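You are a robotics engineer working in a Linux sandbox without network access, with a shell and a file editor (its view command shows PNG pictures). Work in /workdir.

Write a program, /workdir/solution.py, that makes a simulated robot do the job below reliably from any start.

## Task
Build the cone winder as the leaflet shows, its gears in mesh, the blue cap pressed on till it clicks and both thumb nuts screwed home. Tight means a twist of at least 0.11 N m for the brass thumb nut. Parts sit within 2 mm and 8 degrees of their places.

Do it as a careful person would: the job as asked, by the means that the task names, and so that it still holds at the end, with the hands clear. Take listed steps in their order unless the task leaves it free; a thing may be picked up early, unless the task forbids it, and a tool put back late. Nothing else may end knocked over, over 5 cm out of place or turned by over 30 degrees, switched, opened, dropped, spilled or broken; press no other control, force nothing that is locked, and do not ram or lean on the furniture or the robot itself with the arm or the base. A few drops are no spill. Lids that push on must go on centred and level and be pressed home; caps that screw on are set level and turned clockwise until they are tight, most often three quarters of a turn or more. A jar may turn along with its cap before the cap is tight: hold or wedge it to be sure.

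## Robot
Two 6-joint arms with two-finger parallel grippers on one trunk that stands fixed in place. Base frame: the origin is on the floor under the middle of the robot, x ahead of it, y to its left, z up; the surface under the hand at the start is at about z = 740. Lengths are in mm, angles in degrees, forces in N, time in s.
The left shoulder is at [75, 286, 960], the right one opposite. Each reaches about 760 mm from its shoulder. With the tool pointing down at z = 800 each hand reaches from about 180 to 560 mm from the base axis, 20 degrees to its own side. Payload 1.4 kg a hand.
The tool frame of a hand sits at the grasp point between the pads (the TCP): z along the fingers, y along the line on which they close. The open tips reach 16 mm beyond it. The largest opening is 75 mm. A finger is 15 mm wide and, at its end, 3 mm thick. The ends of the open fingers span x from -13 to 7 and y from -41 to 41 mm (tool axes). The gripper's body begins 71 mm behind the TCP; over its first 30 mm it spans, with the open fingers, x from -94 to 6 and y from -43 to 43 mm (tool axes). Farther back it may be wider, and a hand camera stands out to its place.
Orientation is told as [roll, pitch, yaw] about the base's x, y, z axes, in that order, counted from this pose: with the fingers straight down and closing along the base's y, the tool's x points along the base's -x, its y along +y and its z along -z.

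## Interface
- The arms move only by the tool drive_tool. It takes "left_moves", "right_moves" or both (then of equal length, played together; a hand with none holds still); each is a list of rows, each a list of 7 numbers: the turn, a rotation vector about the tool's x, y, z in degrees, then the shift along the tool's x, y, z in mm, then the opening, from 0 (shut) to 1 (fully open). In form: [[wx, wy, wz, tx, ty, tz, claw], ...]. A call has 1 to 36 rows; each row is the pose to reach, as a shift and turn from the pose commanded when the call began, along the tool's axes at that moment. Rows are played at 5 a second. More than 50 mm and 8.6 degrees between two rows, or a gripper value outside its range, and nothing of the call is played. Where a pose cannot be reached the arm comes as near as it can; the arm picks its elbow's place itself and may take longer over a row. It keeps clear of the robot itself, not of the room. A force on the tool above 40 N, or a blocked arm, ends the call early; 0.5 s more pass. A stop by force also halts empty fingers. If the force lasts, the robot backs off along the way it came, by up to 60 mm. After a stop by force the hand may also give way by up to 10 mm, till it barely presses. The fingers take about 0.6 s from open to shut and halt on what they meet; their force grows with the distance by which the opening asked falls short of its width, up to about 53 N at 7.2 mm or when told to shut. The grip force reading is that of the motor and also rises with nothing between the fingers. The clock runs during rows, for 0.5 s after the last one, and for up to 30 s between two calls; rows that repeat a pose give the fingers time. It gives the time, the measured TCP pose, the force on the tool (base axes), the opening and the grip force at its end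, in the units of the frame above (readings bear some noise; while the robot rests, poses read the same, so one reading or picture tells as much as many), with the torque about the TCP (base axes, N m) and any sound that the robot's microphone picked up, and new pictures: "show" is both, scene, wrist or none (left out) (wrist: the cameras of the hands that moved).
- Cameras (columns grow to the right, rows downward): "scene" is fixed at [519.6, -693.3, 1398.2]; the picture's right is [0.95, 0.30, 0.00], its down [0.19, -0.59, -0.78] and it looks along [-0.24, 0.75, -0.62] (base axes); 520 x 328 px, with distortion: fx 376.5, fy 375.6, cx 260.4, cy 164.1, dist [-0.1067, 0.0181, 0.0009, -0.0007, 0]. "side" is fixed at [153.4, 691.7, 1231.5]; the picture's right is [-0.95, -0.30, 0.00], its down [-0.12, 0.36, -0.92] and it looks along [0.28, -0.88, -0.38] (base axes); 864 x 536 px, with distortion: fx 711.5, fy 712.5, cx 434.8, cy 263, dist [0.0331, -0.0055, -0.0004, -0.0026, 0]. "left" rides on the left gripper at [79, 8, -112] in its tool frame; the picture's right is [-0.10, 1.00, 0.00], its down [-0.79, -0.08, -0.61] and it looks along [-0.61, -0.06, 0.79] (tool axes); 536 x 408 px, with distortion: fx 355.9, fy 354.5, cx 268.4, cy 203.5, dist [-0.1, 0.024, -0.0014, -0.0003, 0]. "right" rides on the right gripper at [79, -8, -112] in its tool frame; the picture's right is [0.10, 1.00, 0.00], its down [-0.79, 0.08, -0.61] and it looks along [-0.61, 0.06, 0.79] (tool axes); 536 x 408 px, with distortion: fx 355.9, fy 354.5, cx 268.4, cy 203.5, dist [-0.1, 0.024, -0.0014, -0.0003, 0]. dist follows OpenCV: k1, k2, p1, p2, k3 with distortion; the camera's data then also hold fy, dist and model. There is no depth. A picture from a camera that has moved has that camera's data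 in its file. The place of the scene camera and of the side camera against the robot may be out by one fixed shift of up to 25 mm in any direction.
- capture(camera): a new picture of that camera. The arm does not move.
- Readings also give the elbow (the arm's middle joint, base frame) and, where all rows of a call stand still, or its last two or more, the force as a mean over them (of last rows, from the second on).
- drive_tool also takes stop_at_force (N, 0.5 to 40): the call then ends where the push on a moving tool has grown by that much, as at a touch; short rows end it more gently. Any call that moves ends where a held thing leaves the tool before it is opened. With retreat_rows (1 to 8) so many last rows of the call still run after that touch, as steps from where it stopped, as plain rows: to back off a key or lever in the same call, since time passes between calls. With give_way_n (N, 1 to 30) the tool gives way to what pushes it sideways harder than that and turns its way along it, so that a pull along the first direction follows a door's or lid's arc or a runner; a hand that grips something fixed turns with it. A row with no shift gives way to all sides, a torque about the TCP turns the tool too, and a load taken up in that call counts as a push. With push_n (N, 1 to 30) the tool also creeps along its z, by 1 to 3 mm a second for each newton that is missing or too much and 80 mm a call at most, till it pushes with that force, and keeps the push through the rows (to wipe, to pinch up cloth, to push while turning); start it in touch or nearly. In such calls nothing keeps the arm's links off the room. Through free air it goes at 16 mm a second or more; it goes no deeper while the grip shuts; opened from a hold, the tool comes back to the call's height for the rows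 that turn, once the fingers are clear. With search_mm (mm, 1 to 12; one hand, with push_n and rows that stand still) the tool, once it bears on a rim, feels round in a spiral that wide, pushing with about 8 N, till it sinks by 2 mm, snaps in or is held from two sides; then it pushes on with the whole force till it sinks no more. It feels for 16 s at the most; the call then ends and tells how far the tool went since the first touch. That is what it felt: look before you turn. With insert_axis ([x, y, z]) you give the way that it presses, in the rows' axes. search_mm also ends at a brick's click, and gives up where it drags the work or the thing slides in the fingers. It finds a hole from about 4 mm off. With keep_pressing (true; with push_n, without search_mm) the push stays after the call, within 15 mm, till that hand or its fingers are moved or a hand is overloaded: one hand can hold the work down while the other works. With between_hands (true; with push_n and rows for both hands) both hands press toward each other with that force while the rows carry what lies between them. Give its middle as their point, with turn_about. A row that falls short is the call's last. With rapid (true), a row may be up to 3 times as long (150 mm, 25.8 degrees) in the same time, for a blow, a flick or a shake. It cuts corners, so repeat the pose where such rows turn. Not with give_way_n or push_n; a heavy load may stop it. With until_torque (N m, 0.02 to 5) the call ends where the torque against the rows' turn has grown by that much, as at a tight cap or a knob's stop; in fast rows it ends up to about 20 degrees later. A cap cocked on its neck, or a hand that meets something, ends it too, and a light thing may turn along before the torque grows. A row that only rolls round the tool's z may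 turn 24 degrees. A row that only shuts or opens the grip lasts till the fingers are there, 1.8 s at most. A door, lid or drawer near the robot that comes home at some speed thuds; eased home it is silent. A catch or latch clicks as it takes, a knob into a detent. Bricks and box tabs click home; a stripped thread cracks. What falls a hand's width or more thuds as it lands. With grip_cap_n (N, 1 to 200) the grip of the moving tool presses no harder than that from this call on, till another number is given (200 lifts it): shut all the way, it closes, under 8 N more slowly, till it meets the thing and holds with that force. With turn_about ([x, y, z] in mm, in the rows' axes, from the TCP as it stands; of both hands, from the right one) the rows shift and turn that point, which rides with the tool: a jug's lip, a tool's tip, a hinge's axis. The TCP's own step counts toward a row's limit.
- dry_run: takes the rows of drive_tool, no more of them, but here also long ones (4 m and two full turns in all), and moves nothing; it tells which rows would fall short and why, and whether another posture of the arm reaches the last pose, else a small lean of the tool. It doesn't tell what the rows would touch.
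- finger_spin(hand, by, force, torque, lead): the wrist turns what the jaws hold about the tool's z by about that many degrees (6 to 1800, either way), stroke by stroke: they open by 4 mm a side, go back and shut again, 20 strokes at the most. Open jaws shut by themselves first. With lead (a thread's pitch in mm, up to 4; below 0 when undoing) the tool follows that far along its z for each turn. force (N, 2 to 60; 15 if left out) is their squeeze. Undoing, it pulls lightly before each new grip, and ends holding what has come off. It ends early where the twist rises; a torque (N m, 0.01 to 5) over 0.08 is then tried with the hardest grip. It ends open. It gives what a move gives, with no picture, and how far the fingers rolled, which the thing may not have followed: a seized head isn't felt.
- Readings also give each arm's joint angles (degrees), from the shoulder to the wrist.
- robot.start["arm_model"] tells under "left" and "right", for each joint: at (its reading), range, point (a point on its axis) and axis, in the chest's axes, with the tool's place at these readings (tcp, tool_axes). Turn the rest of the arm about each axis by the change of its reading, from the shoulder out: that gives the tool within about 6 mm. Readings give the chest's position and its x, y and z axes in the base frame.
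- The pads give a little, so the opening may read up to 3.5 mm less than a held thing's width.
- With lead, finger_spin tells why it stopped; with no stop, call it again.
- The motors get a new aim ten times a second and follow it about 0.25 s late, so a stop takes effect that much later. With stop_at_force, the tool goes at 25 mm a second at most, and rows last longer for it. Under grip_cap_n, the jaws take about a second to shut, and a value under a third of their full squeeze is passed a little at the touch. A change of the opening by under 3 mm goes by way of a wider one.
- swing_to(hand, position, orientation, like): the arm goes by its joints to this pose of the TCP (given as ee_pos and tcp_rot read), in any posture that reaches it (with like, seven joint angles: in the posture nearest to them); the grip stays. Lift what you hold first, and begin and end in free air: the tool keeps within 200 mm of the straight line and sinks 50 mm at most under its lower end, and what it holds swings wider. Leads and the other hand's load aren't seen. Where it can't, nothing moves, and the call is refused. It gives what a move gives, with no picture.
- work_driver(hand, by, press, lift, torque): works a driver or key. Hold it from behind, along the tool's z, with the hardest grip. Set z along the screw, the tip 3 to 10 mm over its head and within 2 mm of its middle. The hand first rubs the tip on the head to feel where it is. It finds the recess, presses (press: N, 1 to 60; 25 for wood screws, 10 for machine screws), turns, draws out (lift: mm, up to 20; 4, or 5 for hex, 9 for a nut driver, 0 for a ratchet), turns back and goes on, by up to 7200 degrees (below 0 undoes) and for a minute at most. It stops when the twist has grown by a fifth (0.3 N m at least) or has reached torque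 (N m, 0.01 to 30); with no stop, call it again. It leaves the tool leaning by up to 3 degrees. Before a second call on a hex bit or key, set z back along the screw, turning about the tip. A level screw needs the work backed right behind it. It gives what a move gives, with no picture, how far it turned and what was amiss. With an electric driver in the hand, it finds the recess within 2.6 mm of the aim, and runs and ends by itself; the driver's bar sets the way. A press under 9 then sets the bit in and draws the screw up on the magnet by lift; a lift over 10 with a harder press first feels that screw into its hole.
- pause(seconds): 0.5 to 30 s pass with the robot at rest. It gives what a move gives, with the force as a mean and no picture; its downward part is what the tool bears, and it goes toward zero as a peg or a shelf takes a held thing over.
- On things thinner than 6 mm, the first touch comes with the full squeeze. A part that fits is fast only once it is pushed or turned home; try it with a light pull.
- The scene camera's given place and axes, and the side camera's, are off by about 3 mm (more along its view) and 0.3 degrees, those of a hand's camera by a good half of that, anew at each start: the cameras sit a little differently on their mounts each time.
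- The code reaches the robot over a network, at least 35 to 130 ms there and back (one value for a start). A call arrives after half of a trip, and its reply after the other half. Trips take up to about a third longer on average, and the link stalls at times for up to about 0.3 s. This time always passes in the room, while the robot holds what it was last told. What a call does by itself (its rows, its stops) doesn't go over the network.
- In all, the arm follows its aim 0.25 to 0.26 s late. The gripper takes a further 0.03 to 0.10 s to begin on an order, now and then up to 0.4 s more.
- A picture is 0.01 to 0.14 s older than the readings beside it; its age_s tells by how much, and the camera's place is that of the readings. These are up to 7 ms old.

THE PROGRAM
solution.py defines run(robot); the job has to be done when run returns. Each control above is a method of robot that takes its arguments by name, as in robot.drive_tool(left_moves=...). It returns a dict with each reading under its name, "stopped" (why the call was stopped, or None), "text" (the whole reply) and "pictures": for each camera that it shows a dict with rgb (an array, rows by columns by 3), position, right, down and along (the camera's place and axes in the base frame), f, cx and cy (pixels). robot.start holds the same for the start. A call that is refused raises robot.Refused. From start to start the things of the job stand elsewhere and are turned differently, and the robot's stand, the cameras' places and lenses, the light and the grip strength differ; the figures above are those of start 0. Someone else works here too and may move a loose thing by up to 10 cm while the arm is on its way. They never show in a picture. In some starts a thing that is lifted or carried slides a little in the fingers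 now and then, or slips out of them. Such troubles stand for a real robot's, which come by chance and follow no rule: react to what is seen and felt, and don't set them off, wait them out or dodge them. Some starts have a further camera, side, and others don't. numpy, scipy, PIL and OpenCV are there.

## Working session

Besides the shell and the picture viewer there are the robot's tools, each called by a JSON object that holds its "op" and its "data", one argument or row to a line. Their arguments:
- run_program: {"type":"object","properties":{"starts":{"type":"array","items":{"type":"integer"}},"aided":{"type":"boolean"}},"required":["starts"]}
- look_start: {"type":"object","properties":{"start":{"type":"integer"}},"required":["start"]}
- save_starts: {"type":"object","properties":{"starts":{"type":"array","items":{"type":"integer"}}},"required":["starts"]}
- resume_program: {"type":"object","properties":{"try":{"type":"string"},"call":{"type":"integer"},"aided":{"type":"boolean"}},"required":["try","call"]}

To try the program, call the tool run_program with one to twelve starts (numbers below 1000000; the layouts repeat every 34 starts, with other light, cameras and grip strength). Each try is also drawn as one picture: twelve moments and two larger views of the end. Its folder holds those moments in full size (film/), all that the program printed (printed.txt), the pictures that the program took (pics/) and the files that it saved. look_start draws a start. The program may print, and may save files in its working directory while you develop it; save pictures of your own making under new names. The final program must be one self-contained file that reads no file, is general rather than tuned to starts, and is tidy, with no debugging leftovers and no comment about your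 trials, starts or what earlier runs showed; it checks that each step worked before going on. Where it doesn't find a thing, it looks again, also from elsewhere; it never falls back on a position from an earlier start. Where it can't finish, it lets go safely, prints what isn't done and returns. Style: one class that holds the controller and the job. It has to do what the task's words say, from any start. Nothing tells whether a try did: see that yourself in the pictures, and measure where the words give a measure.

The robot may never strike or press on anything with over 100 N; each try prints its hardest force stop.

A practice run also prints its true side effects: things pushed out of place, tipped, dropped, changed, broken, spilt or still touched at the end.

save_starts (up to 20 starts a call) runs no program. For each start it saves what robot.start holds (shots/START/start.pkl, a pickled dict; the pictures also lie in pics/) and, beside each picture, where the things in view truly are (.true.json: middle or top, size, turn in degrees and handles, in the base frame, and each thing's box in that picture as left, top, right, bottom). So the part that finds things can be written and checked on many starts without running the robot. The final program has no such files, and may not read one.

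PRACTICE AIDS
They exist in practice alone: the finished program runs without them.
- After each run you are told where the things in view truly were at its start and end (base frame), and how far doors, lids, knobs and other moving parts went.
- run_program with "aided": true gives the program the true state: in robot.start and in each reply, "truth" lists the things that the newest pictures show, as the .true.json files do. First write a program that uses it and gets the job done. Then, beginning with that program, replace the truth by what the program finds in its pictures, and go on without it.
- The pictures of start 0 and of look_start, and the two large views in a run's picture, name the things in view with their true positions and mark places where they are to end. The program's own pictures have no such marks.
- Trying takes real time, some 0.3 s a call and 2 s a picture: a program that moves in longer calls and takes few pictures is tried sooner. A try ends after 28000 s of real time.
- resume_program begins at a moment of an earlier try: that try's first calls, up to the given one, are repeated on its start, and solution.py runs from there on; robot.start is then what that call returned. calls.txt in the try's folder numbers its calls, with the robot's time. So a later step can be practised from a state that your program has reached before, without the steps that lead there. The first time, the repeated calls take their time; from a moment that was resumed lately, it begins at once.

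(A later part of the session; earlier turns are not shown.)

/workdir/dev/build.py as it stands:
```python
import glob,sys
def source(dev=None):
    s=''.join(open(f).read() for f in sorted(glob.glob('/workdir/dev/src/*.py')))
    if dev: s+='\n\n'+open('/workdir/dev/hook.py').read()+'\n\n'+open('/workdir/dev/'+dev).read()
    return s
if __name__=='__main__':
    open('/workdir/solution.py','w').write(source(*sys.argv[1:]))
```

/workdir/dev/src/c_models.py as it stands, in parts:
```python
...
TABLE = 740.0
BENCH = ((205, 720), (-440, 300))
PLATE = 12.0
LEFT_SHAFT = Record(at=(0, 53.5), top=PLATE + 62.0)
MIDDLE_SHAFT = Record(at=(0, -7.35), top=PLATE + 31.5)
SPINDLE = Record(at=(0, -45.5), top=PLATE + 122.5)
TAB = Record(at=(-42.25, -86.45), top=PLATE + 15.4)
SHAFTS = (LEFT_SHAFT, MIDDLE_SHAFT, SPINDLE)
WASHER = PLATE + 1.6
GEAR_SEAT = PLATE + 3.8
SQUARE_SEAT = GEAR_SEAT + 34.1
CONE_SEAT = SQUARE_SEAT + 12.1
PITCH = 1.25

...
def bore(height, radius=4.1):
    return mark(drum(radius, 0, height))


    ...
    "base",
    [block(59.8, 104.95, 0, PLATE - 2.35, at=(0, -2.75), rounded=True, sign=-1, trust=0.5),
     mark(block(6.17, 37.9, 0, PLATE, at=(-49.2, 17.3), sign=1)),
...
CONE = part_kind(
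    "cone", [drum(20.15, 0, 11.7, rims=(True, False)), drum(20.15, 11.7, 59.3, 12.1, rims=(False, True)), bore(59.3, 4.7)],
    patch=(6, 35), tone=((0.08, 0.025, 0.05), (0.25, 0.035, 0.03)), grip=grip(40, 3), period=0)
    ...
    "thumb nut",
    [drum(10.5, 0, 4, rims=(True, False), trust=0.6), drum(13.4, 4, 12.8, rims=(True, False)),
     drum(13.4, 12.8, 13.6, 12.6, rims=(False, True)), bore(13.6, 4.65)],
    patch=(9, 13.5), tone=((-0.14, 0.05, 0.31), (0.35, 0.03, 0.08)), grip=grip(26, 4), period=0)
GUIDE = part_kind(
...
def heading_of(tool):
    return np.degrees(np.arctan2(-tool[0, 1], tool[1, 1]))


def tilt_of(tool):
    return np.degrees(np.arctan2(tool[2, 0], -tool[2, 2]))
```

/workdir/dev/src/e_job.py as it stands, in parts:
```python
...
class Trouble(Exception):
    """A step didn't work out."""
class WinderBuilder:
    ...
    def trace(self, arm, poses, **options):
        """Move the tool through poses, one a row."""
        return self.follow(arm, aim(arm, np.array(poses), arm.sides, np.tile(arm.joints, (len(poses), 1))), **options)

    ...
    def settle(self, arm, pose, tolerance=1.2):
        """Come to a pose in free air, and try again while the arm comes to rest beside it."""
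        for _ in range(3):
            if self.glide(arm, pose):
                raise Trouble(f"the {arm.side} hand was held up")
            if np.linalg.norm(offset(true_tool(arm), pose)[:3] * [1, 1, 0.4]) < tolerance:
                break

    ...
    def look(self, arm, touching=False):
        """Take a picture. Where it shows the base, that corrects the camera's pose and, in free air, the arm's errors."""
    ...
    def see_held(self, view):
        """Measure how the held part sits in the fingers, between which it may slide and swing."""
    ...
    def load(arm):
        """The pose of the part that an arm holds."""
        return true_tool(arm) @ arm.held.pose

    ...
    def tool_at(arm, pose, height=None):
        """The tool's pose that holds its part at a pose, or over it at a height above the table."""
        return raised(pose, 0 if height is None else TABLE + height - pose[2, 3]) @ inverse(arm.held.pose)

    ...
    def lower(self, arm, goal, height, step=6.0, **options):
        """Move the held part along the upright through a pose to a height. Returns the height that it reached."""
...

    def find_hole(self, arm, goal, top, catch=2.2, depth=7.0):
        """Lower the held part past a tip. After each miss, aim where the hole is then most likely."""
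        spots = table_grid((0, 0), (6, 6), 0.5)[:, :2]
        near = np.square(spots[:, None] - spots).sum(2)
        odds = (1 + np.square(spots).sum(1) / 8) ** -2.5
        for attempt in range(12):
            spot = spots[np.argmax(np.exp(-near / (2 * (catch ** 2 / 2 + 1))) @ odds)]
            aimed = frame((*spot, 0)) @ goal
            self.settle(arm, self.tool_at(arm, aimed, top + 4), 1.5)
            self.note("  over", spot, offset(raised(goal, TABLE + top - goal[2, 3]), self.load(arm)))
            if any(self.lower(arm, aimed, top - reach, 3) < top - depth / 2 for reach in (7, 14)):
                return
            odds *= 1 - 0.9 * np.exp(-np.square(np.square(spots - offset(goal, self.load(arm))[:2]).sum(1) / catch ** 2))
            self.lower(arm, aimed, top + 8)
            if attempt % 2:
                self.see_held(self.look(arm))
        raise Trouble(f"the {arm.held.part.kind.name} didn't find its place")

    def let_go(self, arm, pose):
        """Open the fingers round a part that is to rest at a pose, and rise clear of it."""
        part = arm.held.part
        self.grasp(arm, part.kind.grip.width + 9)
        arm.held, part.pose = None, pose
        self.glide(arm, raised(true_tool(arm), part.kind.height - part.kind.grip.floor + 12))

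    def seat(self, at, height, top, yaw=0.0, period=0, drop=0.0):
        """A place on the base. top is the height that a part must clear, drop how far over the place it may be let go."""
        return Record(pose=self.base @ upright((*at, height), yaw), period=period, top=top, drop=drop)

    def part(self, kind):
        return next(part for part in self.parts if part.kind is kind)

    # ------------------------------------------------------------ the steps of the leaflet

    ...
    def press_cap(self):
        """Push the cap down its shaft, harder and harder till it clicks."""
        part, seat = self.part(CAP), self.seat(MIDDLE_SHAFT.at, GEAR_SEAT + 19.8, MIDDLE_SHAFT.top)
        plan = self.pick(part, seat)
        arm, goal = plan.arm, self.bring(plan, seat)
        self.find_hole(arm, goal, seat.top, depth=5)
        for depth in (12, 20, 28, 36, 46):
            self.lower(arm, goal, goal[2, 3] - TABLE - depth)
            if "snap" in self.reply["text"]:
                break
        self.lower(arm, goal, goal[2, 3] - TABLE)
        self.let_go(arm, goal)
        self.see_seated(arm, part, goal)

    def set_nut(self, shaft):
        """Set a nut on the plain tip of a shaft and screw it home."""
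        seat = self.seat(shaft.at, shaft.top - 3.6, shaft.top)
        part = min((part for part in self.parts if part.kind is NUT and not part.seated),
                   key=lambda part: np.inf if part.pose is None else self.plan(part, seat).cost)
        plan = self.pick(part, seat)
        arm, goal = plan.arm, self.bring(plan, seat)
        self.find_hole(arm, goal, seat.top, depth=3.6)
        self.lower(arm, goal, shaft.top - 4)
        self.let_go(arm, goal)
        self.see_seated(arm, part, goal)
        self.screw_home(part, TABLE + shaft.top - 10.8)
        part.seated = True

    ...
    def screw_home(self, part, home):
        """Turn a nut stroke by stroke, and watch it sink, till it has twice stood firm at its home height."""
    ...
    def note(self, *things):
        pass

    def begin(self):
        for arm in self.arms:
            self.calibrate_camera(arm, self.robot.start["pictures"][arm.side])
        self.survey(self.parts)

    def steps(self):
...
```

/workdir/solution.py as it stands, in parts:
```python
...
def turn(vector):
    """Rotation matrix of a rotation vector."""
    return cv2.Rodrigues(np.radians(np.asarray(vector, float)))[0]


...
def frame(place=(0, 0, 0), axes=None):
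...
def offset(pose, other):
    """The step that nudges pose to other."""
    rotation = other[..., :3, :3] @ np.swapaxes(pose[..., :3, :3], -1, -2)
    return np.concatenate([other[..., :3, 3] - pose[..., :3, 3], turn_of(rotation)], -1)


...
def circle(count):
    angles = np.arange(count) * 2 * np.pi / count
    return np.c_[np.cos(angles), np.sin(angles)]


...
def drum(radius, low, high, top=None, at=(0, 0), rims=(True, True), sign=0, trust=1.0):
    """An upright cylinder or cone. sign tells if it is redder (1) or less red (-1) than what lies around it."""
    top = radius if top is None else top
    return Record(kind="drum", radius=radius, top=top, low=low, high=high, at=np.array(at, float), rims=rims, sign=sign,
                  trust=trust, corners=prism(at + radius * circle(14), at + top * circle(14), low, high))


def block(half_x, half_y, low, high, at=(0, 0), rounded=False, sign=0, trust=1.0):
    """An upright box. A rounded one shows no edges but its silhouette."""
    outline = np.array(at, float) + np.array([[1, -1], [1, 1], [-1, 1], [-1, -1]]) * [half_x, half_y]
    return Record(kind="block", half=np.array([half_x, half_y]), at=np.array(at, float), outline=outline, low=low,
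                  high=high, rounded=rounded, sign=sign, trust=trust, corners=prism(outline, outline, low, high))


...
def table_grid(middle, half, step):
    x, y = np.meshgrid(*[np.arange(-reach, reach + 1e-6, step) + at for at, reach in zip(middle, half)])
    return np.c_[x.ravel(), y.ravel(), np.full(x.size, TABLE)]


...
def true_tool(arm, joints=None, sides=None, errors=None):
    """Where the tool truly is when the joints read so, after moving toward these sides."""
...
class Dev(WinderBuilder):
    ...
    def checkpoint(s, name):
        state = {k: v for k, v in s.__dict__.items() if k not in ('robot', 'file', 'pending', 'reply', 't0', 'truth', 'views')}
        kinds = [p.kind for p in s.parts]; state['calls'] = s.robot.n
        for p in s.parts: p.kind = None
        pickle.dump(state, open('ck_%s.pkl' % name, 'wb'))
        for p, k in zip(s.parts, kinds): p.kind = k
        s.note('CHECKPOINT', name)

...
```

```bash
cd /workdir/dev; python - <<'E'
import re
p='src/c_models.py'; s=open(p).read()
s=s.replace('''PLATE = 12.0
LEFT_SHAFT = Record(at=(0, 53.5), top=PLATE + 62.0)
MIDDLE_SHAFT = Record(at=(0, -7.35), top=PLATE + 31.5)
SPINDLE = Record(at=(0, -45.5), top=PLATE + 122.5)
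TAB = Record(at=(-42.25, -86.45), top=PLATE + 15.4)
SHAFTS = (LEFT_SHAFT, MIDDLE_SHAFT, SPINDLE)
WASHER = PLATE + 1.6
GEAR_SEAT = PLATE + 3.8
SQUARE_SEAT = GEAR_SEAT + 34.1
CONE_SEAT = SQUARE_SEAT + 12.1
''','''PLATE = 13.7
LEFT_SHAFT = Record(at=(0, 53.5), top=74.6)
MIDDLE_SHAFT = Record(at=(0, -7.35), top=44.2)
SPINDLE = Record(at=(0, -45.5), top=135.2)
TAB = Record(at=(-42.25, -86.45), top=29.0)
SHAFTS = (LEFT_SHAFT, MIDDLE_SHAFT, SPINDLE)
WASHER = 15.3
GEAR_SEAT = 15.9
SQUARE_SEAT = 50.0
CONE_SEAT = 62.1
''')
s=s.replace("block(59.8, 104.95, 0, PLATE - 2.35,","block(59.8, 104.95, PLATE - 12, PLATE - 2.35,")
s=s.replace('''[drum(20.15, 0, 11.7, rims=(True, False)), drum(20.15, 11.7, 59.3, 12.1, rims=(False, True)), bore(59.3, 4.7)]''','''[drum(20.15, 0, 12.4, rims=(True, False)), drum(20.15, 12.4, 60, 12.1, rims=(False, True)), bore(60, 4.7)]''')
s=s.replace('''drum(10.5, 0, 4, rims=(True, False), trust=0.6), drum(13.4, 4, 12.8, rims=(True, False)),
     drum(13.4, 12.8, 13.6, 12.6, rims=(False, True)), bore(13.6, 4.65)],
    patch=(9, 13.5)''','''drum(10.5, 0, 5.2, rims=(True, False), trust=0.6), drum(13.4, 5.2, 14, rims=(True, False)),
     drum(13.4, 14, 14.8, 12.6, rims=(False, True)), bore(14.8, 4.65)],
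    patch=(9, 14.8)''')
open(p,'w').write(s)

p='src/e_job.py'; s=open(p).read()
a=s.index('    def find_hole('); b=s.index('    def let_go(')
s=s[:a]+'''    def find_hole(self, arm, goal, top, catch=2.2, depth=7.0):
        """Feel for a tip with the held part's hole. After each miss, slide across where the tip is then most likely."""
        spots = table_grid((0, 0), (6, 6), 0.5)
        near = np.exp(-np.square(spots[:, None] - spots).sum(2) / (catch ** 2 + 2))
        spots[:, 2] = 0
        odds = (1 + np.square(spots).sum(1) / 8) ** -2.5
        outward = turn([0, 0, heading_of(true_tool(arm))])[:, 0]
        skid = np.clip((-tilt_of(true_tool(arm)) - 15) / 4, 0, 7)
        for attempt in range(12):
            drag = (7 - skid) * (attempt > 0)
            aimed = frame(spots[np.argmax(near @ odds)] - outward * (0.2 * skid + 0.35 * drag)) @ goal
            self.settle(arm, self.tool_at(arm, aimed, top + 4), 1.5)
            self.trace(arm, [self.tool_at(arm, aimed, top + height) for height in (1, -1.5, -2.5)], touching=True)
            first = offset(goal, self.load(arm))[:2]
            self.trace(arm, [self.tool_at(arm, frame(outward * drag * share) @ aimed, top - reach)
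                             for share, reach in zip(np.linspace(0, 1, 6), (5, 7, 8, 9, 9, 9))], touching=True)
            last, sunk = offset(goal, self.load(arm))[:2], TABLE + top - self.load(arm)[2, 3]
            self.note("  hole", attempt, first, last, sunk)
            if 1 < sunk < depth / 2:
                self.trace(arm, [self.tool_at(arm, frame((*(last + 2.5 * step), 0)) @ goal, top - 12)
                                 for step in (*circle(8), np.zeros(2))], touching=True)
                last, sunk = offset(goal, self.load(arm))[:2], TABLE + top - self.load(arm)[2, 3]
                self.note("  rubbed", last, sunk)
            if sunk > depth / 2 and np.linalg.norm(last) < 6:
                return
            way = np.linspace(first, last, 8)
            odds *= 1 - 0.85 * np.exp(-np.square(np.square(spots[:, None, :2] - way).sum(2).min(1) / catch ** 2))
            self.lower(arm, aimed, top + 8)
            if attempt % 2:
                self.see_held(self.look(arm))
        raise Trouble(f"the {arm.held.part.kind.name} didn't find its place")

'''+s[b:]
s=s.replace("self.seat(MIDDLE_SHAFT.at, GEAR_SEAT + 19.8","self.seat(MIDDLE_SHAFT.at, GEAR_SEAT + 20")
s=s.replace("self.screw_home(part, TABLE + shaft.top - 10.8)","self.screw_home(part, TABLE + shaft.top - 11.4)")
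s=s.replace("self.seat(shaft.at, shaft.top - 3.6, shaft.top)","self.seat(shaft.at, shaft.top - 4.1, shaft.top)")
open(p,'w').write(s)
E
cat > x14.py <<'E'
def experiment(w):
    w.begin(); w.checkpoint('survey')
    for name, step in w.steps().items():
        w.note('STEP', name)
        try:
            step()
        except Trouble as t:
            w.note('TROUBLE', name, t); print('TROUBLE', name, t)
            arm = next(a for a in w.arms if not a.parked)
            w.look(arm); w.checkpoint('trouble')
            return
        w.checkpoint(name.replace(' ', '_'))
    print('done', w.t)
E
python build.py x14.py; python -c "import ast;ast.parse(open('/workdir/solution.py').read())"
```

```text
(no output)
```

{"op": "run_program", "data": {
  "starts": [34,35,36,37,38,39],
  "aided": true
}}

```text
start 34: the program ran to its end; ended at 799 s after 423 calls; force stops 0; side effects: none; picture: runs/022_start34/film.png
truly, at the start (base frame, mm): large gear wheel middle [471.0, 161.0, 763.0], turned -103.0 degrees; brass gear wheel middle [479.0, -189.0, 749.0], turned -75.0 degrees; small gear wheel middle [411.0, -185.0, 762.0], turned -79.0 degrees; crank handle middle [365.0, 159.0, 766.0], turned -115.0 degrees; cone plate middle [288.0, -140.0, 746.0], turned -59.0 degrees; winding cone middle [353.0, -243.0, 770.0], turned -81.0 degrees; yarn guide middle [451.0, -284.0, 787.0], turned -124.0 degrees; brass thumb nut middle [374.0, 85.0, 747.0], turned -90.0 degrees; brass thumb nut middle [275.0, 32.0, 747.0], turned -57.0 degrees; blue cap middle [246.0, 96.0, 747.0], turned -71.0 degrees; black peg middle [380.0, 265.0, 761.0], turned -90.0 degrees; black peg middle [420.0, 265.0, 761.0], turned -90.0 degrees; black peg middle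 [380.0, 305.0, 761.0], turned -90.0 degrees; black peg middle [460.0, 265.0, 761.0], turned -90.0 degrees; black peg middle [420.0, 305.0, 761.0], turned -90.0 degrees; black peg middle [500.0, 265.0, 761.0], turned -90.0 degrees
truly, at the end (base frame, mm): large gear wheel middle [465.0, 26.0, 779.0], turned -89.0 degrees; brass gear wheel middle [465.0, -35.0, 765.0], turned 7.0 degrees; small gear wheel middle [465.0, -72.0, 778.0], turned -83.0 degrees; crank handle middle [464.0, 51.0, 816.0], turned -87.0 degrees; cone plate middle [465.0, -72.0, 796.0], turned -85.0 degrees; winding cone middle [465.0, -73.0, 832.0], turned -81.0 degrees; yarn guide middle [423.0, -114.0, 801.0], turned -90.0 degrees; brass thumb nut middle [465.0, 26.0, 810.0], turned -90.0 degrees; brass thumb nut middle [465.0, -72.0, 870.0], turned -123.0 degrees; blue cap middle [465.0, -35.0, 782.0], turned -96.0 degrees; black peg middle [380.0, 345.0, 761.0], turned -90.0 degrees; black peg middle [380.0, 305.0, 761.0], turned -90.0 degrees; black peg middle [420.0, 345.0, 761.0], turned -90.0 degrees; black peg middle [380.0, 265.0, 761.0], turned -90.0 degrees; black peg middle [420.0, 305.0, 761.0], turned -90.0 degrees; black peg middle [460.0, 345.0, 761.0], turned -90.0 degrees
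done 799.0

start 35: the program ran to its end; ended at 882 s after 505 calls; force stops 0; side effects: winder guide is still touched; winder nut1 is still touched; picture: runs/022_start35/film.png
truly, at the start (base frame, mm): large gear wheel middle [493.0, 158.0, 763.0], turned -67.0 degrees; brass gear wheel middle [529.0, -244.0, 749.0], turned -68.0 degrees; small gear wheel middle [444.0, -238.0, 762.0], turned -74.0 degrees; crank handle middle [354.0, 154.0, 766.0], turned -108.0 degrees; cone plate middle [294.0, -85.0, 746.0], turned -97.0 degrees; winding cone middle [316.0, -211.0, 770.0], turned -116.0 degrees; yarn guide middle [320.0, -278.0, 787.0], turned -65.0 degrees; brass thumb nut middle [341.0, 50.0, 747.0], turned -121.0 degrees; brass thumb nut middle [277.0, 6.0, 747.0], turned -108.0 degrees; blue cap middle [245.0, 79.0, 747.0], turned -82.0 degrees; black peg middle [380.0, 305.0, 761.0], turned -90.0 degrees; black peg middle [380.0, 265.0, 761.0], turned -90.0 degrees; black peg middle [380.0, 345.0, 761.0], turned -90.0 degrees; black peg middle [420.0, 305.0, 761.0], turned -90.0 degrees; black peg middle [420.0, 265.0, 761.0], turned -90.0 degrees; black peg middle [420.0, 345.0, 761.0], turned -90.0 degrees
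truly, at the end (base frame, mm): large gear wheel middle [465.0, 26.0, 779.0], turned -91.0 degrees; brass gear wheel middle [465.0, -35.0, 765.0], turned 14.0 degrees; small gear wheel middle [465.0, -73.0, 778.0], turned -71.0 degrees; crank handle middle [465.0, 51.0, 816.0], turned -90.0 degrees; cone plate middle [465.0, -73.0, 796.0], turned -73.0 degrees; winding cone middle [465.0, -72.0, 832.0], turned -116.0 degrees; yarn guide middle [422.0, -118.0, 818.0], turned -93.0 degrees; brass thumb nut middle [465.0, 26.0, 810.0], turned -119.0 degrees; brass thumb nut middle [465.0, -72.0, 870.0], turned -167.0 degrees; blue cap middle [465.0, -35.0, 782.0], turned -101.0 degrees; black peg middle [380.0, 345.0, 761.0], turned -90.0 degrees; black peg middle [380.0, 305.0, 761.0], turned -90.0 degrees; black peg middle [420.0, 345.0, 761.0], turned -90.0 degrees; black peg middle [380.0, 265.0, 761.0], turned -90.0 degrees; leaflet middle [690.0, -114.0, 873.0], turned -90.0 degrees; black peg middle [420.0, 305.0, 761.0], turned -90.0 degrees
TROUBLE yarn guide the yarn guide didn't find its place

start 36: the program ran to its end; ended at 260 s after 172 calls; force stops 0; side effects: winder crank is still touched; picture: runs/022_start36/film.png
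truly, at the start (base frame, mm): large gear wheel middle [607.0, 62.0, 763.0], turned -77.0 degrees; brass gear wheel middle [621.0, -326.0, 749.0], turned -95.0 degrees; small gear wheel middle [485.0, -285.0, 762.0], turned -65.0 degrees; crank handle middle [493.0, 86.0, 766.0], turned -95.0 degrees; cone plate middle [440.0, -183.0, 746.0], turned -101.0 degrees; winding cone middle [478.0, -356.0, 770.0], turned -66.0 degrees; yarn guide middle [369.0, -233.0, 787.0], turned -95.0 degrees; brass thumb nut middle [403.0, -26.0, 747.0], turned -115.0 degrees; brass thumb nut middle [390.0, -121.0, 747.0], turned -97.0 degrees; blue cap middle [346.0, 25.0, 747.0], turned -122.0 degrees; black peg middle [480.0, 245.0, 761.0], turned -90.0 degrees; black peg middle [480.0, 205.0, 761.0], turned -90.0 degrees; black peg middle [520.0, 245.0, 761.0], turned -90.0 degrees; black peg middle [520.0, 205.0, 761.0], turned -90.0 degrees; black peg middle [480.0, 165.0, 761.0], turned -90.0 degrees; black peg middle [560.0, 245.0, 761.0], turned -90.0 degrees
truly, at the end (base frame, mm): large gear wheel middle [565.0, -74.0, 779.0], turned -84.0 degrees; brass gear wheel middle [565.0, -135.0, 765.0], turned -84.0 degrees; small gear wheel middle [565.0, -173.0, 778.0], turned -64.0 degrees; crank handle middle [562.0, -48.0, 828.0], turned -89.0 degrees; cone plate middle [440.0, -183.0, 746.0], turned -101.0 degrees; winding cone middle [478.0, -356.0, 770.0], turned -66.0 degrees; yarn guide middle [369.0, -233.0, 787.0], turned -95.0 degrees; brass thumb nut middle [403.0, -26.0, 747.0], turned -115.0 degrees; brass thumb nut middle [390.0, -121.0, 747.0], turned -97.0 degrees; blue cap middle [346.0, 25.0, 747.0], turned -122.0 degrees; black peg middle [560.0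, 165.0, 761.0], turned -90.0 degrees; black peg middle [520.0, 165.0, 761.0], turned -90.0 degrees; black peg middle [600.0, 165.0, 761.0], turned -90.0 degrees; black peg middle [480.0, 165.0, 761.0], turned -90.0 degrees; black peg middle [560.0, 205.0, 761.0], turned -90.0 degrees; black peg middle [520.0, 205.0, 761.0], turned -90.0 degrees
TROUBLE crank the crank didn't find its place

start 37: the program ran to its end; ended at 922 s after 531 calls; force stops 6, the hardest at 41 N; side effects: winder guide is still touched; winder nut1 is still touched; picture: runs/022_start37/film.png
truly, at the start (base frame, mm): large gear wheel middle [482.0, 175.0, 763.0], turned -100.0 degrees; brass gear wheel middle [571.0, -220.0, 749.0], turned -107.0 degrees; small gear wheel middle [452.0, -248.0, 762.0], turned -74.0 degrees; crank handle middle [345.0, 113.0, 766.0], turned -82.0 degrees; cone plate middle [369.0, -153.0, 746.0], turned -56.0 degrees; winding cone middle [285.0, -231.0, 770.0], turned -69.0 degrees; yarn guide middle [339.0, -263.0, 787.0], turned -90.0 degrees; brass thumb nut middle [366.0, 36.0, 747.0], turned -117.0 degrees; brass thumb nut middle [266.0, -14.0, 747.0], turned -88.0 degrees; blue cap middle [240.0, 98.0, 747.0], turned -73.0 degrees; black peg middle [380.0, 265.0, 761.0], turned -90.0 degrees; black peg middle [420.0, 265.0, 761.0], turned -90.0 degrees; black peg middle [380.0, 305.0, 761.0], turned -90.0 degrees; black peg middle [460.0, 265.0, 761.0], turned -90.0 degrees; black peg middle [420.0, 305.0, 761.0], turned -90.0 degrees; black peg middle [380.0, 345.0, 761.0], turned -90.0 degrees
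truly, at the end (base frame, mm): large gear wheel middle [465.0, 26.0, 779.0], turned -91.0 degrees; brass gear wheel middle [465.0, -35.0, 765.0], turned -26.0 degrees; small gear wheel middle [465.0, -73.0, 778.0], turned -69.0 degrees; crank handle middle [465.0, 51.0, 816.0], turned -90.0 degrees; cone plate middle [466.0, -73.0, 796.0], turned -69.0 degrees; winding cone middle [465.0, -73.0, 832.0], turned -177.0 degrees; yarn guide middle [414.0, -113.0, 835.0], turned -93.0 degrees; brass thumb nut middle [465.0, 26.0, 810.0], turned -112.0 degrees; brass thumb nut middle [465.0, -72.0, 870.0], turned -159.0 degrees; blue cap middle [465.0, -35.0, 782.0], turned -103.0 degrees; black peg middle [380.0, 345.0, 761.0], turned -90.0 degrees; black peg middle [380.0, 305.0, 761.0], turned -90.0 degrees; black peg middle [420.0, 345.0, 761.0], turned -90.0 degrees; black peg middle [420.0, 305.0, 761.0], turned -90.0 degrees; black peg middle [380.0, 265.0, 761.0], turned -90.0 degrees; black peg middle [460.0, 345.0, 761.0], turned -90.0 degrees
TROUBLE yarn guide the yarn guide didn't find its place

start 38: the program ran to its end; ended at 264 s after 167 calls; force stops 0; side effects: winder crank is still touched; picture: runs/022_start38/film.png
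truly, at the start (base frame, mm): large gear wheel middle [549.0, 148.0, 763.0], turned -72.0 degrees; brass gear wheel middle [606.0, -190.0, 749.0], turned -89.0 degrees; small gear wheel middle [493.0, -206.0, 762.0], turned -103.0 degrees; crank handle middle [469.0, 32.0, 766.0], turned -101.0 degrees; cone plate middle [444.0, -108.0, 746.0], turned -111.0 degrees; winding cone middle [374.0, -221.0, 770.0], turned -83.0 degrees; yarn guide middle [570.0, -277.0, 787.0], turned -58.0 degrees; brass thumb nut middle [358.0, 19.0, 747.0], turned -112.0 degrees; brass thumb nut middle [420.0, 98.0, 747.0], turned -92.0 degrees; blue cap middle [400.0, 151.0, 747.0], turned -66.0 degrees; black peg middle [480.0, 345.0, 761.0], turned -90.0 degrees; black peg middle [480.0, 305.0, 761.0], turned -90.0 degrees; black peg middle [520.0, 345.0, 761.0], turned -90.0 degrees; black peg middle [480.0, 265.0, 761.0], turned -90.0 degrees; black peg middle [520.0, 305.0, 761.0], turned -90.0 degrees; black peg middle [560.0, 345.0, 761.0], turned -90.0 degrees
truly, at the end (base frame, mm): large gear wheel middle [565.0, 26.0, 779.0], turned -85.0 degrees; brass gear wheel middle [565.0, -35.0, 765.0], turned -82.0 degrees; small gear wheel middle [565.0, -73.0, 778.0], turned -96.0 degrees; crank handle middle [563.0, 50.0, 828.0], turned -89.0 degrees; cone plate middle [444.0, -108.0, 746.0], turned -111.0 degrees; winding cone middle [374.0, -221.0, 770.0], turned -83.0 degrees; yarn guide middle [570.0, -277.0, 787.0], turned -58.0 degrees; brass thumb nut middle [358.0, 19.0, 747.0], turned -112.0 degrees; brass thumb nut middle [420.0, 98.0, 747.0], turned -92.0 degrees; blue cap middle [400.0, 151.0, 747.0], turned -66.0 degrees; black peg middle [560.0, 265.0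, 761.0], turned -90.0 degrees; black peg middle [520.0, 265.0, 761.0], turned -90.0 degrees; black peg middle [600.0, 265.0, 761.0], turned -90.0 degrees; black peg middle [480.0, 265.0, 761.0], turned -90.0 degrees; leaflet middle [769.0, -24.0, 873.0], turned -90.0 degrees; black peg middle [560.0, 305.0, 761.0], turned -90.0 degrees
TROUBLE crank the crank didn't find its place

start 39: the program ran to its end; ended at 81 s after 26 calls; force stops 0; side effects: none; picture: runs/022_start39/film.png
truly, at the start (base frame, mm): large gear wheel middle [503.0, 167.0, 763.0], turned -107.0 degrees; brass gear wheel middle [506.0, -242.0, 749.0], turned -66.0 degrees; small gear wheel middle [501.0, -172.0, 762.0], turned -96.0 degrees; crank handle middle [371.0, 159.0, 766.0], turned -106.0 degrees; cone plate middle [328.0, -100.0, 746.0], turned -85.0 degrees; winding cone middle [428.0, -238.0, 770.0], turned -85.0 degrees; yarn guide middle [264.0, -193.0, 787.0], turned -107.0 degrees; brass thumb nut middle [259.0, -47.0, 747.0], turned -103.0 degrees; brass thumb nut middle [346.0, 67.0, 747.0], turned -102.0 degrees; blue cap middle [308.0, 146.0, 747.0], turned -66.0 degrees; black peg middle [380.0, 265.0, 761.0], turned -90.0 degrees; black peg middle [420.0, 265.0, 761.0], turned -90.0 degrees; black peg middle [380.0, 305.0, 761.0], turned -90.0 degrees; black peg middle [460.0, 265.0, 761.0], turned -90.0 degrees; black peg middle [420.0, 305.0, 761.0], turned -90.0 degrees; black peg middle [380.0, 345.0, 761.0], turned -90.0 degrees
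truly, at the end (base frame, mm): large gear wheel middle [503.0, 167.0, 763.0], turned -107.0 degrees; brass gear wheel middle [506.0, -242.0, 749.0], turned -66.0 degrees; small gear wheel middle [534.0, -203.0, 754.0], turned -128.0 degrees; crank handle middle [371.0, 159.0, 766.0], turned -106.0 degrees; cone plate middle [328.0, -100.0, 746.0], turned -85.0 degrees; winding cone middle [428.0, -238.0, 770.0], turned -85.0 degrees; yarn guide middle [264.0, -193.0, 787.0], turned -107.0 degrees; brass thumb nut middle [259.0, -47.0, 747.0], turned -103.0 degrees; brass thumb nut middle [346.0, 67.0, 747.0], turned -102.0 degrees; blue cap middle [308.0, 146.0, 747.0], turned -66.0 degrees; black peg middle [380.0, 345.0, 761.0], turned -90.0 degrees; black peg middle [380.0, 305.0, 761.0], turned -90.0 degrees; black peg middle [420.0, 345.0, 761.0], turned -90.0 degrees; leaflet middle [726.0, -77.0, 873.0], turned -102.0 degrees; black peg middle [420.0, 305.0, 761.0], turned -90.0 degrees; black peg middle [380.0, 265.0, 761.0], turned -90.0 degrees
TROUBLE small gear the small gear slipped out of the fingers
```

```bash
cd /workdir/runs; grep -v "  look" 022_start34/log.txt | cut -c1-200 | head -150
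```

```text
[15 65/153] CHECKPOINT survey
[15 65/153] STEP small gear
[15 65/155] plan small gear right 15.00 0.00 0.00 0.98
[17 70/160] located 0.49 [-0.7 -0.2  1.1  0.  -0.1  0.1] [([411.0, -185.0, 762.0], -79.0, 0, [740.0, 783.0])]
[21 74/164] at grip 0.50 [ 0.3  1.2  0.7  0.1 -0.4  0.3]
[24 77/169] held 21.20 0.45 81.44 [ 0.4 -0.  -0.  -0.1  0.   0.3] [ 402.4 -181.4  757.9   -0.2    0.6   10.8] [([409.0, -187.0, 779.0], -79.0, 1, [757.0, 801.0])]
[26 80/173] held 21.20 0.51 92.74 [ 0.7  0.1 -0.6  0.1 -0.2  0. ] [459.  -65.8 887.4  -0.    0.2  11.3] [([465.0, -71.0, 907.0], -78.0, 1, [885.0, 929.0])]
[30 85/179]   hole 0 [1. 1.] [-0.5 -0.4] 9.04
[32 89/185]   lowered to 47.90 [-0.4  0.2  3.3 -0.1 -0.  -0.1] [-0.6, 1.2, -0.2] 21.60
[36 94/191] seated small gear 0.55 80.73 [-0.3  0.1  0.7 -0.  -0.3 -5.2] [([465.0, -72.0, 778.0], -84.0, 0, [756.0, 799.0])]
[36 94/191] CHECKPOINT small_gear
[36 94/191] STEP brass gear
[36 94/193] plan brass gear right 10.00 6.00 71.16 2.02
[38 100/198] located 0.52 [ 0.6 -0.8  0.7 -0.   0.   0.1] [([479.0, -189.0, 749.0], -75.0, 0, [740.0, 759.0])]
[42 104/202] at grip 0.50 [-0.5  1.2  0.3  0.1  0.1  0.1]
[45 106/207] held 20.80 0.51 108.81 [ 0.3  0.  -0.1 -0.1  0.2  0.2] [ 470.  -185.3  752.7   -0.2    1.5   15.3] [([475.0, -191.0, 762.0], -75.0, 1, [752.0, 772.0])]
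[47 113/216] held 20.80 0.48 84.75 [ 0.1  0.1 -0.1 -0.1 -0.1  0.1] [460.2 -28.1 799.6  -0.4  -0.   80.4] [([465.0, -33.0, 807.0], -10.0, 0, [798.0, 817.0])]
[52 119/223]   hole 0 [0.5 0.4] [0.1 0.6] 8.11
[54 121/225]   lowered to 28.90 [-0.3  1.6  2.7  0.4 -0.1  0.1] [0.0, 0.8, 0.6] 20.30
[55 123/227]   lowered to 16.90 [-0.   1.2  1.9  0.5 -0.2 -0. ] [-1.5, -1.2, -0.8] 20.30
[56 124/229]   lowered to 14.90 [ 0.1  0.4  2.8  0.3  0.  -0. ] [-4.7, -2.5, -0.2] 20.30
[59 126/232] seated brass gear 0.28 41.10 [-0.2 -0.5 -0.8  0.   0.  -0.1] [([465.0, -35.0, 765.0], 0.0, 0, [756.0, 775.0])]
[59 126/232] CHECKPOINT brass_gear
[59 126/232] STEP large gear
[59 126/234] plan large gear left 15.00 0.00 -5.50 0.76
[62 135/242] located 0.68 [ 0.7 -0.3 -0.1  0.  -0.2 71.9] [([471.0, 161.0, 763.0], -103.0, 0, [740.0, 785.0])]
[62 135/244] plan large gear left 15.00 -12.00 0.56 0.87
[64 139/248] located 0.71 [ 0.1 -0.1 -0.2 -0.2  0.  -0. ] [([471.0, 161.0, 763.0], -103.0, 0, [740.0, 785.0])]
[68 143/253] at grip 0.68 [-0.6  0.1  1.8  0.1 -0.2  0.3]
[71 146/257] held 25.60 0.69 273.88 [-0.  0.  0. -0.  0. -0.] [454.2 171.5 744.6   2.4   1.5  77.4] [([460.0, 164.0, 767.0], -103.0, 3, [743.0, 792.0])]
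[73 149/262] held 25.60 0.69 274.36 [-0.  0. -0.  0.  0.  0.] [455.8  34.1 817.9   1.8   0.5  89.7] [([462.0, 27.0, 840.0], -90.0, 2, [815.0, 864.0])]
[78 155/268]   hole 0 [-1.1 -0.1] [-0.4  0.2] 5.99
[80 158/273]   lowered to 28.90 [-0.3 -0.   3.7 -0.1 -0.3 -0. ] [1.3, -1.0, -1.5] 25.70
[81 160/276]   lowered to 16.90 [-0.5 -0.7  6.2 -0.3 -0.3 -0.1] [-0.3, 0.0, -2.3] 25.70
[82 162/278]   lowered to 10.90 [-0.6 -0.9  6.2 -0.2 -0.1 -0.1] [-0.3, -0.9, -0.9] 25.70
[83 163/280]   lowered to 14.90 [-0.5 -0.8  2.5 -0.2  0.   0.3] [1.6, -1.8, -0.7] 25.70
[87 168/285] seated large gear 0.69 169.17 [-0.4 -0.   1.   0.  -0.   0.4] [([465.0, 26.0, 779.0], -90.0, 0, [756.0, 801.0])]
[87 168/285] CHECKPOINT large_gear
[87 168/285] STEP crank
[87 168/287] plan crank left 10.00 0.00 25.04 0.38
[89 172/292] located 0.69 [ 1.1 -0.1  1.9  0.2  0.  -0.2] [([365.0, 159.0, 766.0], -115.0, 0, [740.0, 793.0])]
[93 177/297] at grip 0.63 [-1.  -0.7 -0.6  0.   0.1  0. ]
[96 180/301] held 16.70 0.60 152.47 [ 0.8 -0.1  0.5 -0.1 -0.6  0.3] [ 348.9  145.3  759.5    0.3    0.1 -114.7] [([365.0, 160.0, 785.0], -115.0, 0, [758.0, 811.0])]
[98 183/306] held 16.70 0.62 155.31 [-0.3  0.1  0.2 -0.  -0.1 -0.2] [459.8  33.4 831.3  -0.2  -0.1 -89.8] [([467.0, 51.0, 855.0], -90.0, 1, [828.0, 882.0])]
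[100 186/309]   lowered to 66.90 [ 0.1 -0.5  0.6  0.2 -0.1  0. ] [1.2, -0.3, 1.0] 16.70
[101 186/310] held 16.70 0.57 144.22 [ 0.2 -0.  -0.1 -0.1  0.1  0.2] [460.3  31.7 807.6   0.    0.1 -89.4] [([467.0, 49.0, 832.0], -89.0, 1, [805.0, 858.0])]
[105 191/317]   hole 0 [0.1 0.5] [-0.5  0.1] -0.10
[106 192/319]   lowered to 68.90 [-0.9  0.1  0.6  0.1  0.3  0. ] [-3.5, 2.2, 0.9] 16.60
[110 197/327]   hole 1 [-1.9  0.1] [-1.2  0.6] 8.72
[111 198/328]   lowered to 49.00 [-1.   0.2  2.8 -0.  -0.3 -0.2] [1.2, -0.8, -0.7] 16.60
[112 199/330]   lowered to 43.00 [-1.2  0.2  8.6  0.  -0.3 -0.1] [-1.2, 0.9, 4.2] 16.60
[113 200/333]   lowered to 36.00 [-1.1  0.1 15.3 -0.3 -0.2 -0.1] [-0.7, 1.5, 6.6] 16.60
[116 204/338] seated crank 0.46 101.77 [ 0.7  0.4  1.1 -0.1  0.1  3.1] [([465.0, 52.0, 815.0], -90.0, 6, [785.0, 846.0])]
[116 204/338] CHECKPOINT crank
[116 204/338] STEP blue cap
[116 204/340] plan blue cap right 10.00 78.00 54.00 3.92
[119 214/348] located 0.39 [ 0.8  4.3  0.3  0.   0.  -0. ] [([246.0, 96.0, 747.0], -71.0, 0, [740.0, 753.0])]
[125 220/355] at grip 0.32 [ 0.4  2.6 -1.3  0.4 -0.2  0.1]
[128 222/358] held 16.40 0.46 13.67 [ 0.  -0.1  0.3 -0.1 -0.  -0. ] [239.5 111.8 757.3   0.5  -0.1   0.1] [([247.0, 101.0, 763.0], -71.0, 1, [756.0, 770.0])]
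[130 226/365] held 16.40 0.49 14.60 [-0.2 -0.4  0.1 -0.7  0.5 -0.1] [463.3 -27.3 798.8  -0.6  -0.6 -24.1] [([467.0, -35.0, 809.0], -95.0, 1, [802.0, 815.0])]
[133 230/373]   hole 0 [-1.1 -0.2] [-0.7  0.1] 2.74
[134 231/374]   lowered to 23.90 [-0.2  0.1 16.6  0.4 -0.3  0.1] [1.9, 1.7, 9.8] 16.40
[135 233/377]   ROBOT ['heard: snap']
[135 233/377]   lowered to 15.90 [ 2.4  1.4 15.4  0.5 -0.7 -0.1] [-1.2, -1.8, 7.2] 16.40
[136 234/378]   lowered to 35.90 [ 2.3  1.1 -2.8  0.3 -0.3 -0.1] [-1.6, -1.9, -2.0] 16.40
[140 238/383] seated blue cap 0.44 18.98 [-0.5 -0.2 -0.3  0.   0.  -0. ] [([465.0, -35.0, 782.0], -96.0, 0, [776.0, 789.0])]
[140 238/383] CHECKPOINT blue_cap
[140 238/383] STEP cone plate
[140 238/386] plan cone plate right 25.00 66.00 40.26 1.96
[142 246/393] located 0.53 [ 0.2 -5.3  1.  -0.2  0.  -0.8] [([288.0, -140.0, 746.0], -59.0, 0, [740.0, 752.0])]
[147 251/399] at grip 0.53 [ 0.2  1.5 -0.5 -0.1 -0.1  0.1]
[150 254/403] held 52.40 0.57 82.40 [ 0.   0.1  0.1 -0.   0.1 -0.1] [ 285.5 -134.8  761.6   -0.3    0.1   30. ] [([290.0, -140.0, 767.0], -60.0, 1, [760.0, 773.0])]
[152 256/410] held 52.40 0.68 97.89 [ 0.2  0.2 -0.6  0.2  0.2  0.2] [ 410.7 -103.4  887.3    0.     0.1    6.7] [([417.0, -108.0, 892.0], -84.0, 1, [885.0, 898.0])]
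[154 258/414] held 52.40 0.69 98.39 [ 0.2  0.2 -0.2  0.  -0.1 -0.1] [459.  -67.7 890.9   0.2  -0.4   5.9] [([465.0, -73.0, 895.0], -84.0, 1, [889.0, 902.0])]
[156 263/421]   lowered to 64.70 [-0.6  0.6 -0.2 -0.2  0.2 -0.2] [-0.9, -0.7, 0.7] 52.40
[157 263/422] held 52.40 0.61 82.10 [-0.  -0.1  0.1 -0.  -0.1  0.1] [458.6 -67.3 804.6  -0.3   0.1   5.7] [([465.0, -72.0, 810.0], -85.0, 0, [804.0, 816.0])]
[160 267/428]   hole 0 [-0.  0.] [ 0.4 -0.4] 1.73
[161 269/432]   rubbed [ 0.4 -0.4] 8.54
[162 270/434]   lowered to 49.00 [ 0.5  0.2  1.4  0.2 -0.2 -0.1] [-2.7, -1.9, 1.7] 52.40
[165 274/439] seated cone plate 0.55 78.82 [-0.2 -0.7  0.5 -0.1  0.1 -0.1] [([465.0, -73.0, 796.0], -85.0, 0, [790.0, 802.0])]
[165 274/439] CHECKPOINT cone_plate
[165 274/439] STEP cone
[165 274/441] plan cone right 15.00 0.00 0.00 6.60
[167 278/446] located 0.35 [-0.2  0.9 -0.4  0.  -0.1 -0.1] [([353.0, -243.0, 770.0], -81.0, 0, [740.0, 800.0])]
[173 285/453] at grip 0.56 [ 2.8  1.9  1.   0.2 -0.4 -0. ]
[176 288/459] held 38.30 0.52 51.61 [ 0.4  0.2 -0.2 -0.2 -0.6  0.1] [ 349.6 -239.5  761.4   -0.2   -0.9    0. ] [([353.0, -245.0, 791.0], -81.0, 0, [761.0, 821.0])]
[178 292/467] held 38.30 0.50 49.74 [ 0.2 -0.1 -0.2 -0.1  0.1 -0.1] [458.3 -67.4 889.6   0.    0.3  -0.1] [([463.0, -73.0, 918.0], -81.0, 1, [888.0, 948.0])]
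[181 296/473]   hole 0 [0.2 0.2] [ 0.3 -0. ] 8.30
[183 300/478]   lowered to 62.10 [ 0.6  0.4  1.9 -0.1 -0.1 -0. ] [0.7, -0.2, 0.2] 38.70
[186 303/483] seated cone 0.55 53.80 [-0.2 -0.3  1.4 -0.  -0.1  0. ] [([465.0, -73.0, 832.0], -81.0, 0, [802.0, 862.0])]
[186 303/483] CHECKPOINT cone
[186 303/483] STEP nut over the crank
[186 303/487] plan thumb nut left 20.00 0.00 0.00 0.50
[189 314/496] located 0.56 [ 1.  -1.6 -0.6  0.  -0.1  0. ] [([374.0, 85.0, 747.0], -90.0, 0, [740.0, 755.0]), ([275.0, 32.0, 747.0], -57.0, 0, [740.0, 755.0])]
[194 319/501] at grip 0.72 [ 0.4 -0.8  1.3 -0.2 -0.2 -0.1]
[197 322/506] held 26.00 0.65 49.28 [ 0.1 -0.1 -0.  -0.  -0.3 -0. ] [369.7  91.3 756.9   0.2  -0.1  -0. ] [([374.0, 85.0, 765.0], -90.0, 0, [757.0, 773.0]), ([275.0, 32.0, 747.0], -57.0, 0, [740.0, 75
[199 324/511] held 26.00 0.74 54.90 [ 0.2  0.  -0.2  0.   0.1  0. ] [456.6  29.1 830.7  -0.1  -0.2  -0.4] [([462.0, 22.0, 838.0], -90.0, 0, [830.0, 845.0]), ([275.0, 32.0, 747.0], -57.0, 0, [740.0, 75
[202 329/516]   hole 0 [-0.1 -0.1] [ 0.2 -0. ] 4.23
[203 330/517]   lowered to 70.60 [ 0.1  0.1 -0.1  0.   0.2 -0. ] [-0.3, -0.4, 0.9] 26.00
[206 332/520] seated thumb nut 0.62 53.61 [-0.3  0.2  0.3 -0.  -0.2 -0. ] [([465.0, 26.0, 818.0], -90.0, 0, [810.0, 825.0]), ([275.0, 32.0, 747.0], -57.0, 0, [740.0, 755.0])]
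[206 332/522] turning left 15.00 48.00 -90.00
[209 338/528]   nut 0.66 [-0.2 -0.2  7.8] [([465.0, 26.0, 818.0], -90.0, 0, [810.0, 825.0])]
[214 350/543]   nut 0.67 [-0.3 -0.3  7.6] [([465.0, 26.0, 817.0], 132.0, 0, [810.0, 825.0])]
[219 362/557]   nut 0.65 [-0.3 -0.3  7.1] [([465.0, 26.0, 817.0], -6.0, 0, [809.0, 824.0])]
[224 373/571]   nut 0.67 [-0.2 -0.2  6.5] [([465.0, 26.0, 816.0], -151.0, 0, [809.0, 824.0])]
[229 385/586]   nut 0.69 [-0.3 -0.3  6. ] [([465.0, 26.0, 816.0], 70.0, 0, [808.0, 823.0])]
[234 397/601]   nut 0.71 [-0.3 -0.3  5.5] [([465.0, 26.0, 815.0], -67.0, 0, [808.0, 823.0])]
[239 409/616]   nut 0.66 [-0.2 -0.3  5. ] [([465.0, 26.0, 815.0], 157.0, 0, [807.0, 822.0])]
[244 421/631]   nut 0.65 [-0.2 -0.1  4.5] [([465.0, 26.0, 814.0], 22.0, 0, [807.0, 822.0])]
[249 433/646]   nut 0.66 [-0.2 -0.2  4. ] [([465.0, 26.0, 814.0], -113.0, 0, [806.0, 821.0])]
[254 445/659]   nut 0.66 [-0.2 -0.3  3.7] [([465.0, 26.0, 814.0], 114.0, 0, [806.0, 821.0])]
[259 457/672]   nut 0.65 [-0.2 -0.3  3.1] [([465.0, 26.0, 813.0], -23.0, 0, [806.0, 821.0])]
[264 470/685]   nut 0.68 [-0.2 -0.3  2.7] [([465.0, 26.0, 813.0], -159.0, 0, [805.0, 820.0])]
[269 482/698]   nut 0.67 [-0.2 -0.2  2.2] [([465.0, 26.0, 812.0], 67.0, 0, [805.0, 820.0])]
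[274 494/711]   nut 0.66 [-0.1 -0.2  1.6] [([465.0, 26.0, 812.0], -67.0, 0, [804.0, 819.0])]
[279 506/730]   nut 0.69 [-0.2 -0.3  1.2] [([465.0, 26.0, 811.0], 157.0, 0, [804.0, 819.0])]
[284 517/747]   nut 0.67 [-0.2 -0.2  0.8] [([465.0, 26.0, 811.0], 22.0, 0, [803.0, 818.0])]
[286 524/757]   ROBOT ['stopped in row 16 (left hand): the torque grew by the amount asked; the commanded pose is now the measured one']
[289 528/763]   nut 0.67 [-0.2 -0.1  0.4] [([465.0, 26.0, 810.0], -90.0, 0, [803.0, 818.0])]
[291 532/768]   ROBOT ['stopped in row 6 (left hand): the torque grew by the amount asked; the commanded pose is now the measured one']
[293 534/771] CHECKPOINT nut_over_the_crank
[293 534/771] STEP nut over the cone
[293 534/775] plan thumb nut right 15.00 66.00 0.00 0.92
[296 546/786] located 0.43 [-0.6  1.8  0.2  0.  -0.  -0. ] [([465.0, 26.0, 810.0], -90.0, 0, [803.0, 818.0]), ([275.0, 32.0, 747.0], -57.0, 0, [740.0, 755.0])]
[300 550/790] at grip 0.51 [0.7 1.5 1.3 0.  0.  0.1]
[303 552/794] held 25.50 0.59 43.61 [-0.1 -0.   0.1  0.7 -0.3  0. ] [268.6  38.8 758.6   0.5  -0.1   0.1] [([465.0, 26.0, 810.0], -90.0, 0, [803.0, 818.0]), ([274.0, 31.0, 766.0], -57.0, 0, [758.0, 77
[305 557/802] held 25.50 0.69 50.99 [-0.2  0.   0.   0.1  0.5 -0. ] [459.2 -65.8 893.4  -0.1   0.  -64.9] [([465.0, 26.0, 810.0], -90.0, 0, [803.0, 818.0]), ([463.0, -71.0, 901.0], -122.0, 0, [893.0, 
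[308 561/808]   hole 0 [0.6 0.3] [ 1.5 -0.3] 5.69
[309 562/809]   lowered to 131.20 [ 1.3 -0.2 -1.1 -0.  -0.2 -0.4] [-3.1, -2.2, -3.2] 25.20
[312 565/813] seated thumb nut 0.60 50.70 [ 0.1 -0.3 -0.1 -0.   0.1 -0. ] [([465.0, 26.0, 810.0], -90.0, 0, [803.0, 818.0]), ([465.0, -72.0, 878.0], -123.0, 0, [870.0, 885.0])]
[312 565/815] turning right 10.00 66.00 -72.00
[315 572/821]   nut 0.57 [ 0.1 -0.3  7.2] [([465.0, 26.0, 810.0], -90.0, 0, [803.0, 818.0]), ([465.0, -72.0, 878.0], -123.0, 0, [870.0, 885.0])]
[320 583/833]   nut 0.62 [ 0.2 -0.3  6.7] [([465.0, 26.0, 810.0], -90.0, 0, [803.0, 818.0]), ([465.0, -72.0, 877.0], 98.0, 0, [870.0, 885.0])]
[325 595/844]   nut 0.58 [ 0.2 -0.3  6.4] [([465.0, 26.0, 810.0], -90.0, 0, [803.0, 818.0]), ([465.0, -72.0, 877.0], -42.0, 0, [869.0, 884.0])]
[330 606/858]   nut 0.56 [-0.  -0.3  6.1] [([465.0, 26.0, 810.0], -90.0, 0, [803.0, 818.0]), ([465.0, -72.0, 876.0], 176.0, 0, [869.0, 884.0])]
[335 619/872]   nut 0.54 [ 0.1 -0.2  5.4] [([465.0, 26.0, 810.0], -90.0, 0, [803.0, 818.0]), ([465.0, -72.0, 876.0], 41.0, 0, [868.0, 883.0])]
[340 630/887]   nut 0.59 [ 0.1 -0.3  4.9] [([465.0, 26.0, 810.0], -90.0, 0, [803.0, 818.0]), ([465.0, -72.0, 875.0], -94.0, 0, [868.0, 883.0])]
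[345 642/901]   nut 0.56 [ 0.1 -0.3  4.3] [([465.0, 26.0, 810.0], -90.0, 0, [803.0, 818.0]), ([465.0, -72.0, 875.0], 131.0, 0, [867.0, 882.0])]
[350 653/917]   nut 0.53 [ 0.  -0.2  4. ] [([465.0, 26.0, 810.0], -90.0, 0, [803.0, 818.0]), ([465.0, -72.0, 874.0], -4.0, 0, [867.0, 882.0])]
[355 665/932]   nut 0.54 [ 0.  -0.1  3.4] [([465.0, 26.0, 810.0], -90.0, 0, [803.0, 818.0]), ([465.0, -72.0, 874.0], -139.0, 0, [866.0, 881.0])]
[360 677/946]   nut 0.56 [-0.  -0.2  3.1] [([465.0, 26.0, 810.0], -90.0, 0, [803.0, 818.0]), ([465.0, -72.0, 873.0], 86.0, 0, [866.0, 881.0])]
[365 688/960]   nut 0.53 [-0.1 -0.2  2.6] [([465.0, 26.0, 810.0], -90.0, 0, [803.0, 818.0]), ([465.0, -72.0, 873.0], -49.0, 0, [865.0, 880.0])]
[370 700/972]   nut 0.58 [-0.  -0.1  1.8] [([465.0, 26.0, 810.0], -90.0, 0, [803.0, 818.0]), ([465.0, -72.0, 872.0], 176.0, 0, [865.0, 880.0])]
[375 712/986]   nut 0.54 [0.  0.  1.4] [([465.0, 26.0, 810.0], -90.0, 0, [803.0, 818.0]), ([465.0, -72.0, 872.0], 41.0, 0, [864.0, 879.0])]
[380 725/999]   nut 0.58 [-0.   0.   0.9] [([465.0, 26.0, 810.0], -90.0, 0, [803.0, 818.0]), ([465.0, -72.0, 871.0], -94.0, 0, [864.0, 879.0])]
[385 736/1013]   nut 0.54 [-0.  -0.1  0.6] [([465.0, 26.0, 810.0], -90.0, 0, [803.0, 818.0]), ([465.0, -72.0, 871.0], 130.0, 0, [863.0, 878.0])]
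[390 747/1028]   nut 0.57 [-0.  -0.2  0.2] [([465.0, 26.0, 810.0], -90.0, 0, [803.0, 818.0]), ([465.0, -72.0, 871.0], -5.0, 0, [863.0, 878.0])]
[392 753/1036]   ROBOT ['stopped in row 17 (right hand): the torque grew by the amount asked; the commanded pose is now the measured one']
[395 758/1042]   nut 0.54 [-0.2 -0.1 -0.3] [([465.0, 26.0, 810.0], -90.0, 0, [803.0, 818.0]), ([465.0, -72.0, 870.0], -123.0, 0, [863.0, 878.0])]
[397 760/1045]   ROBOT ['stopped in row 3 (right hand): the torque grew by the amount asked; the commanded pose is now the measured one']
```

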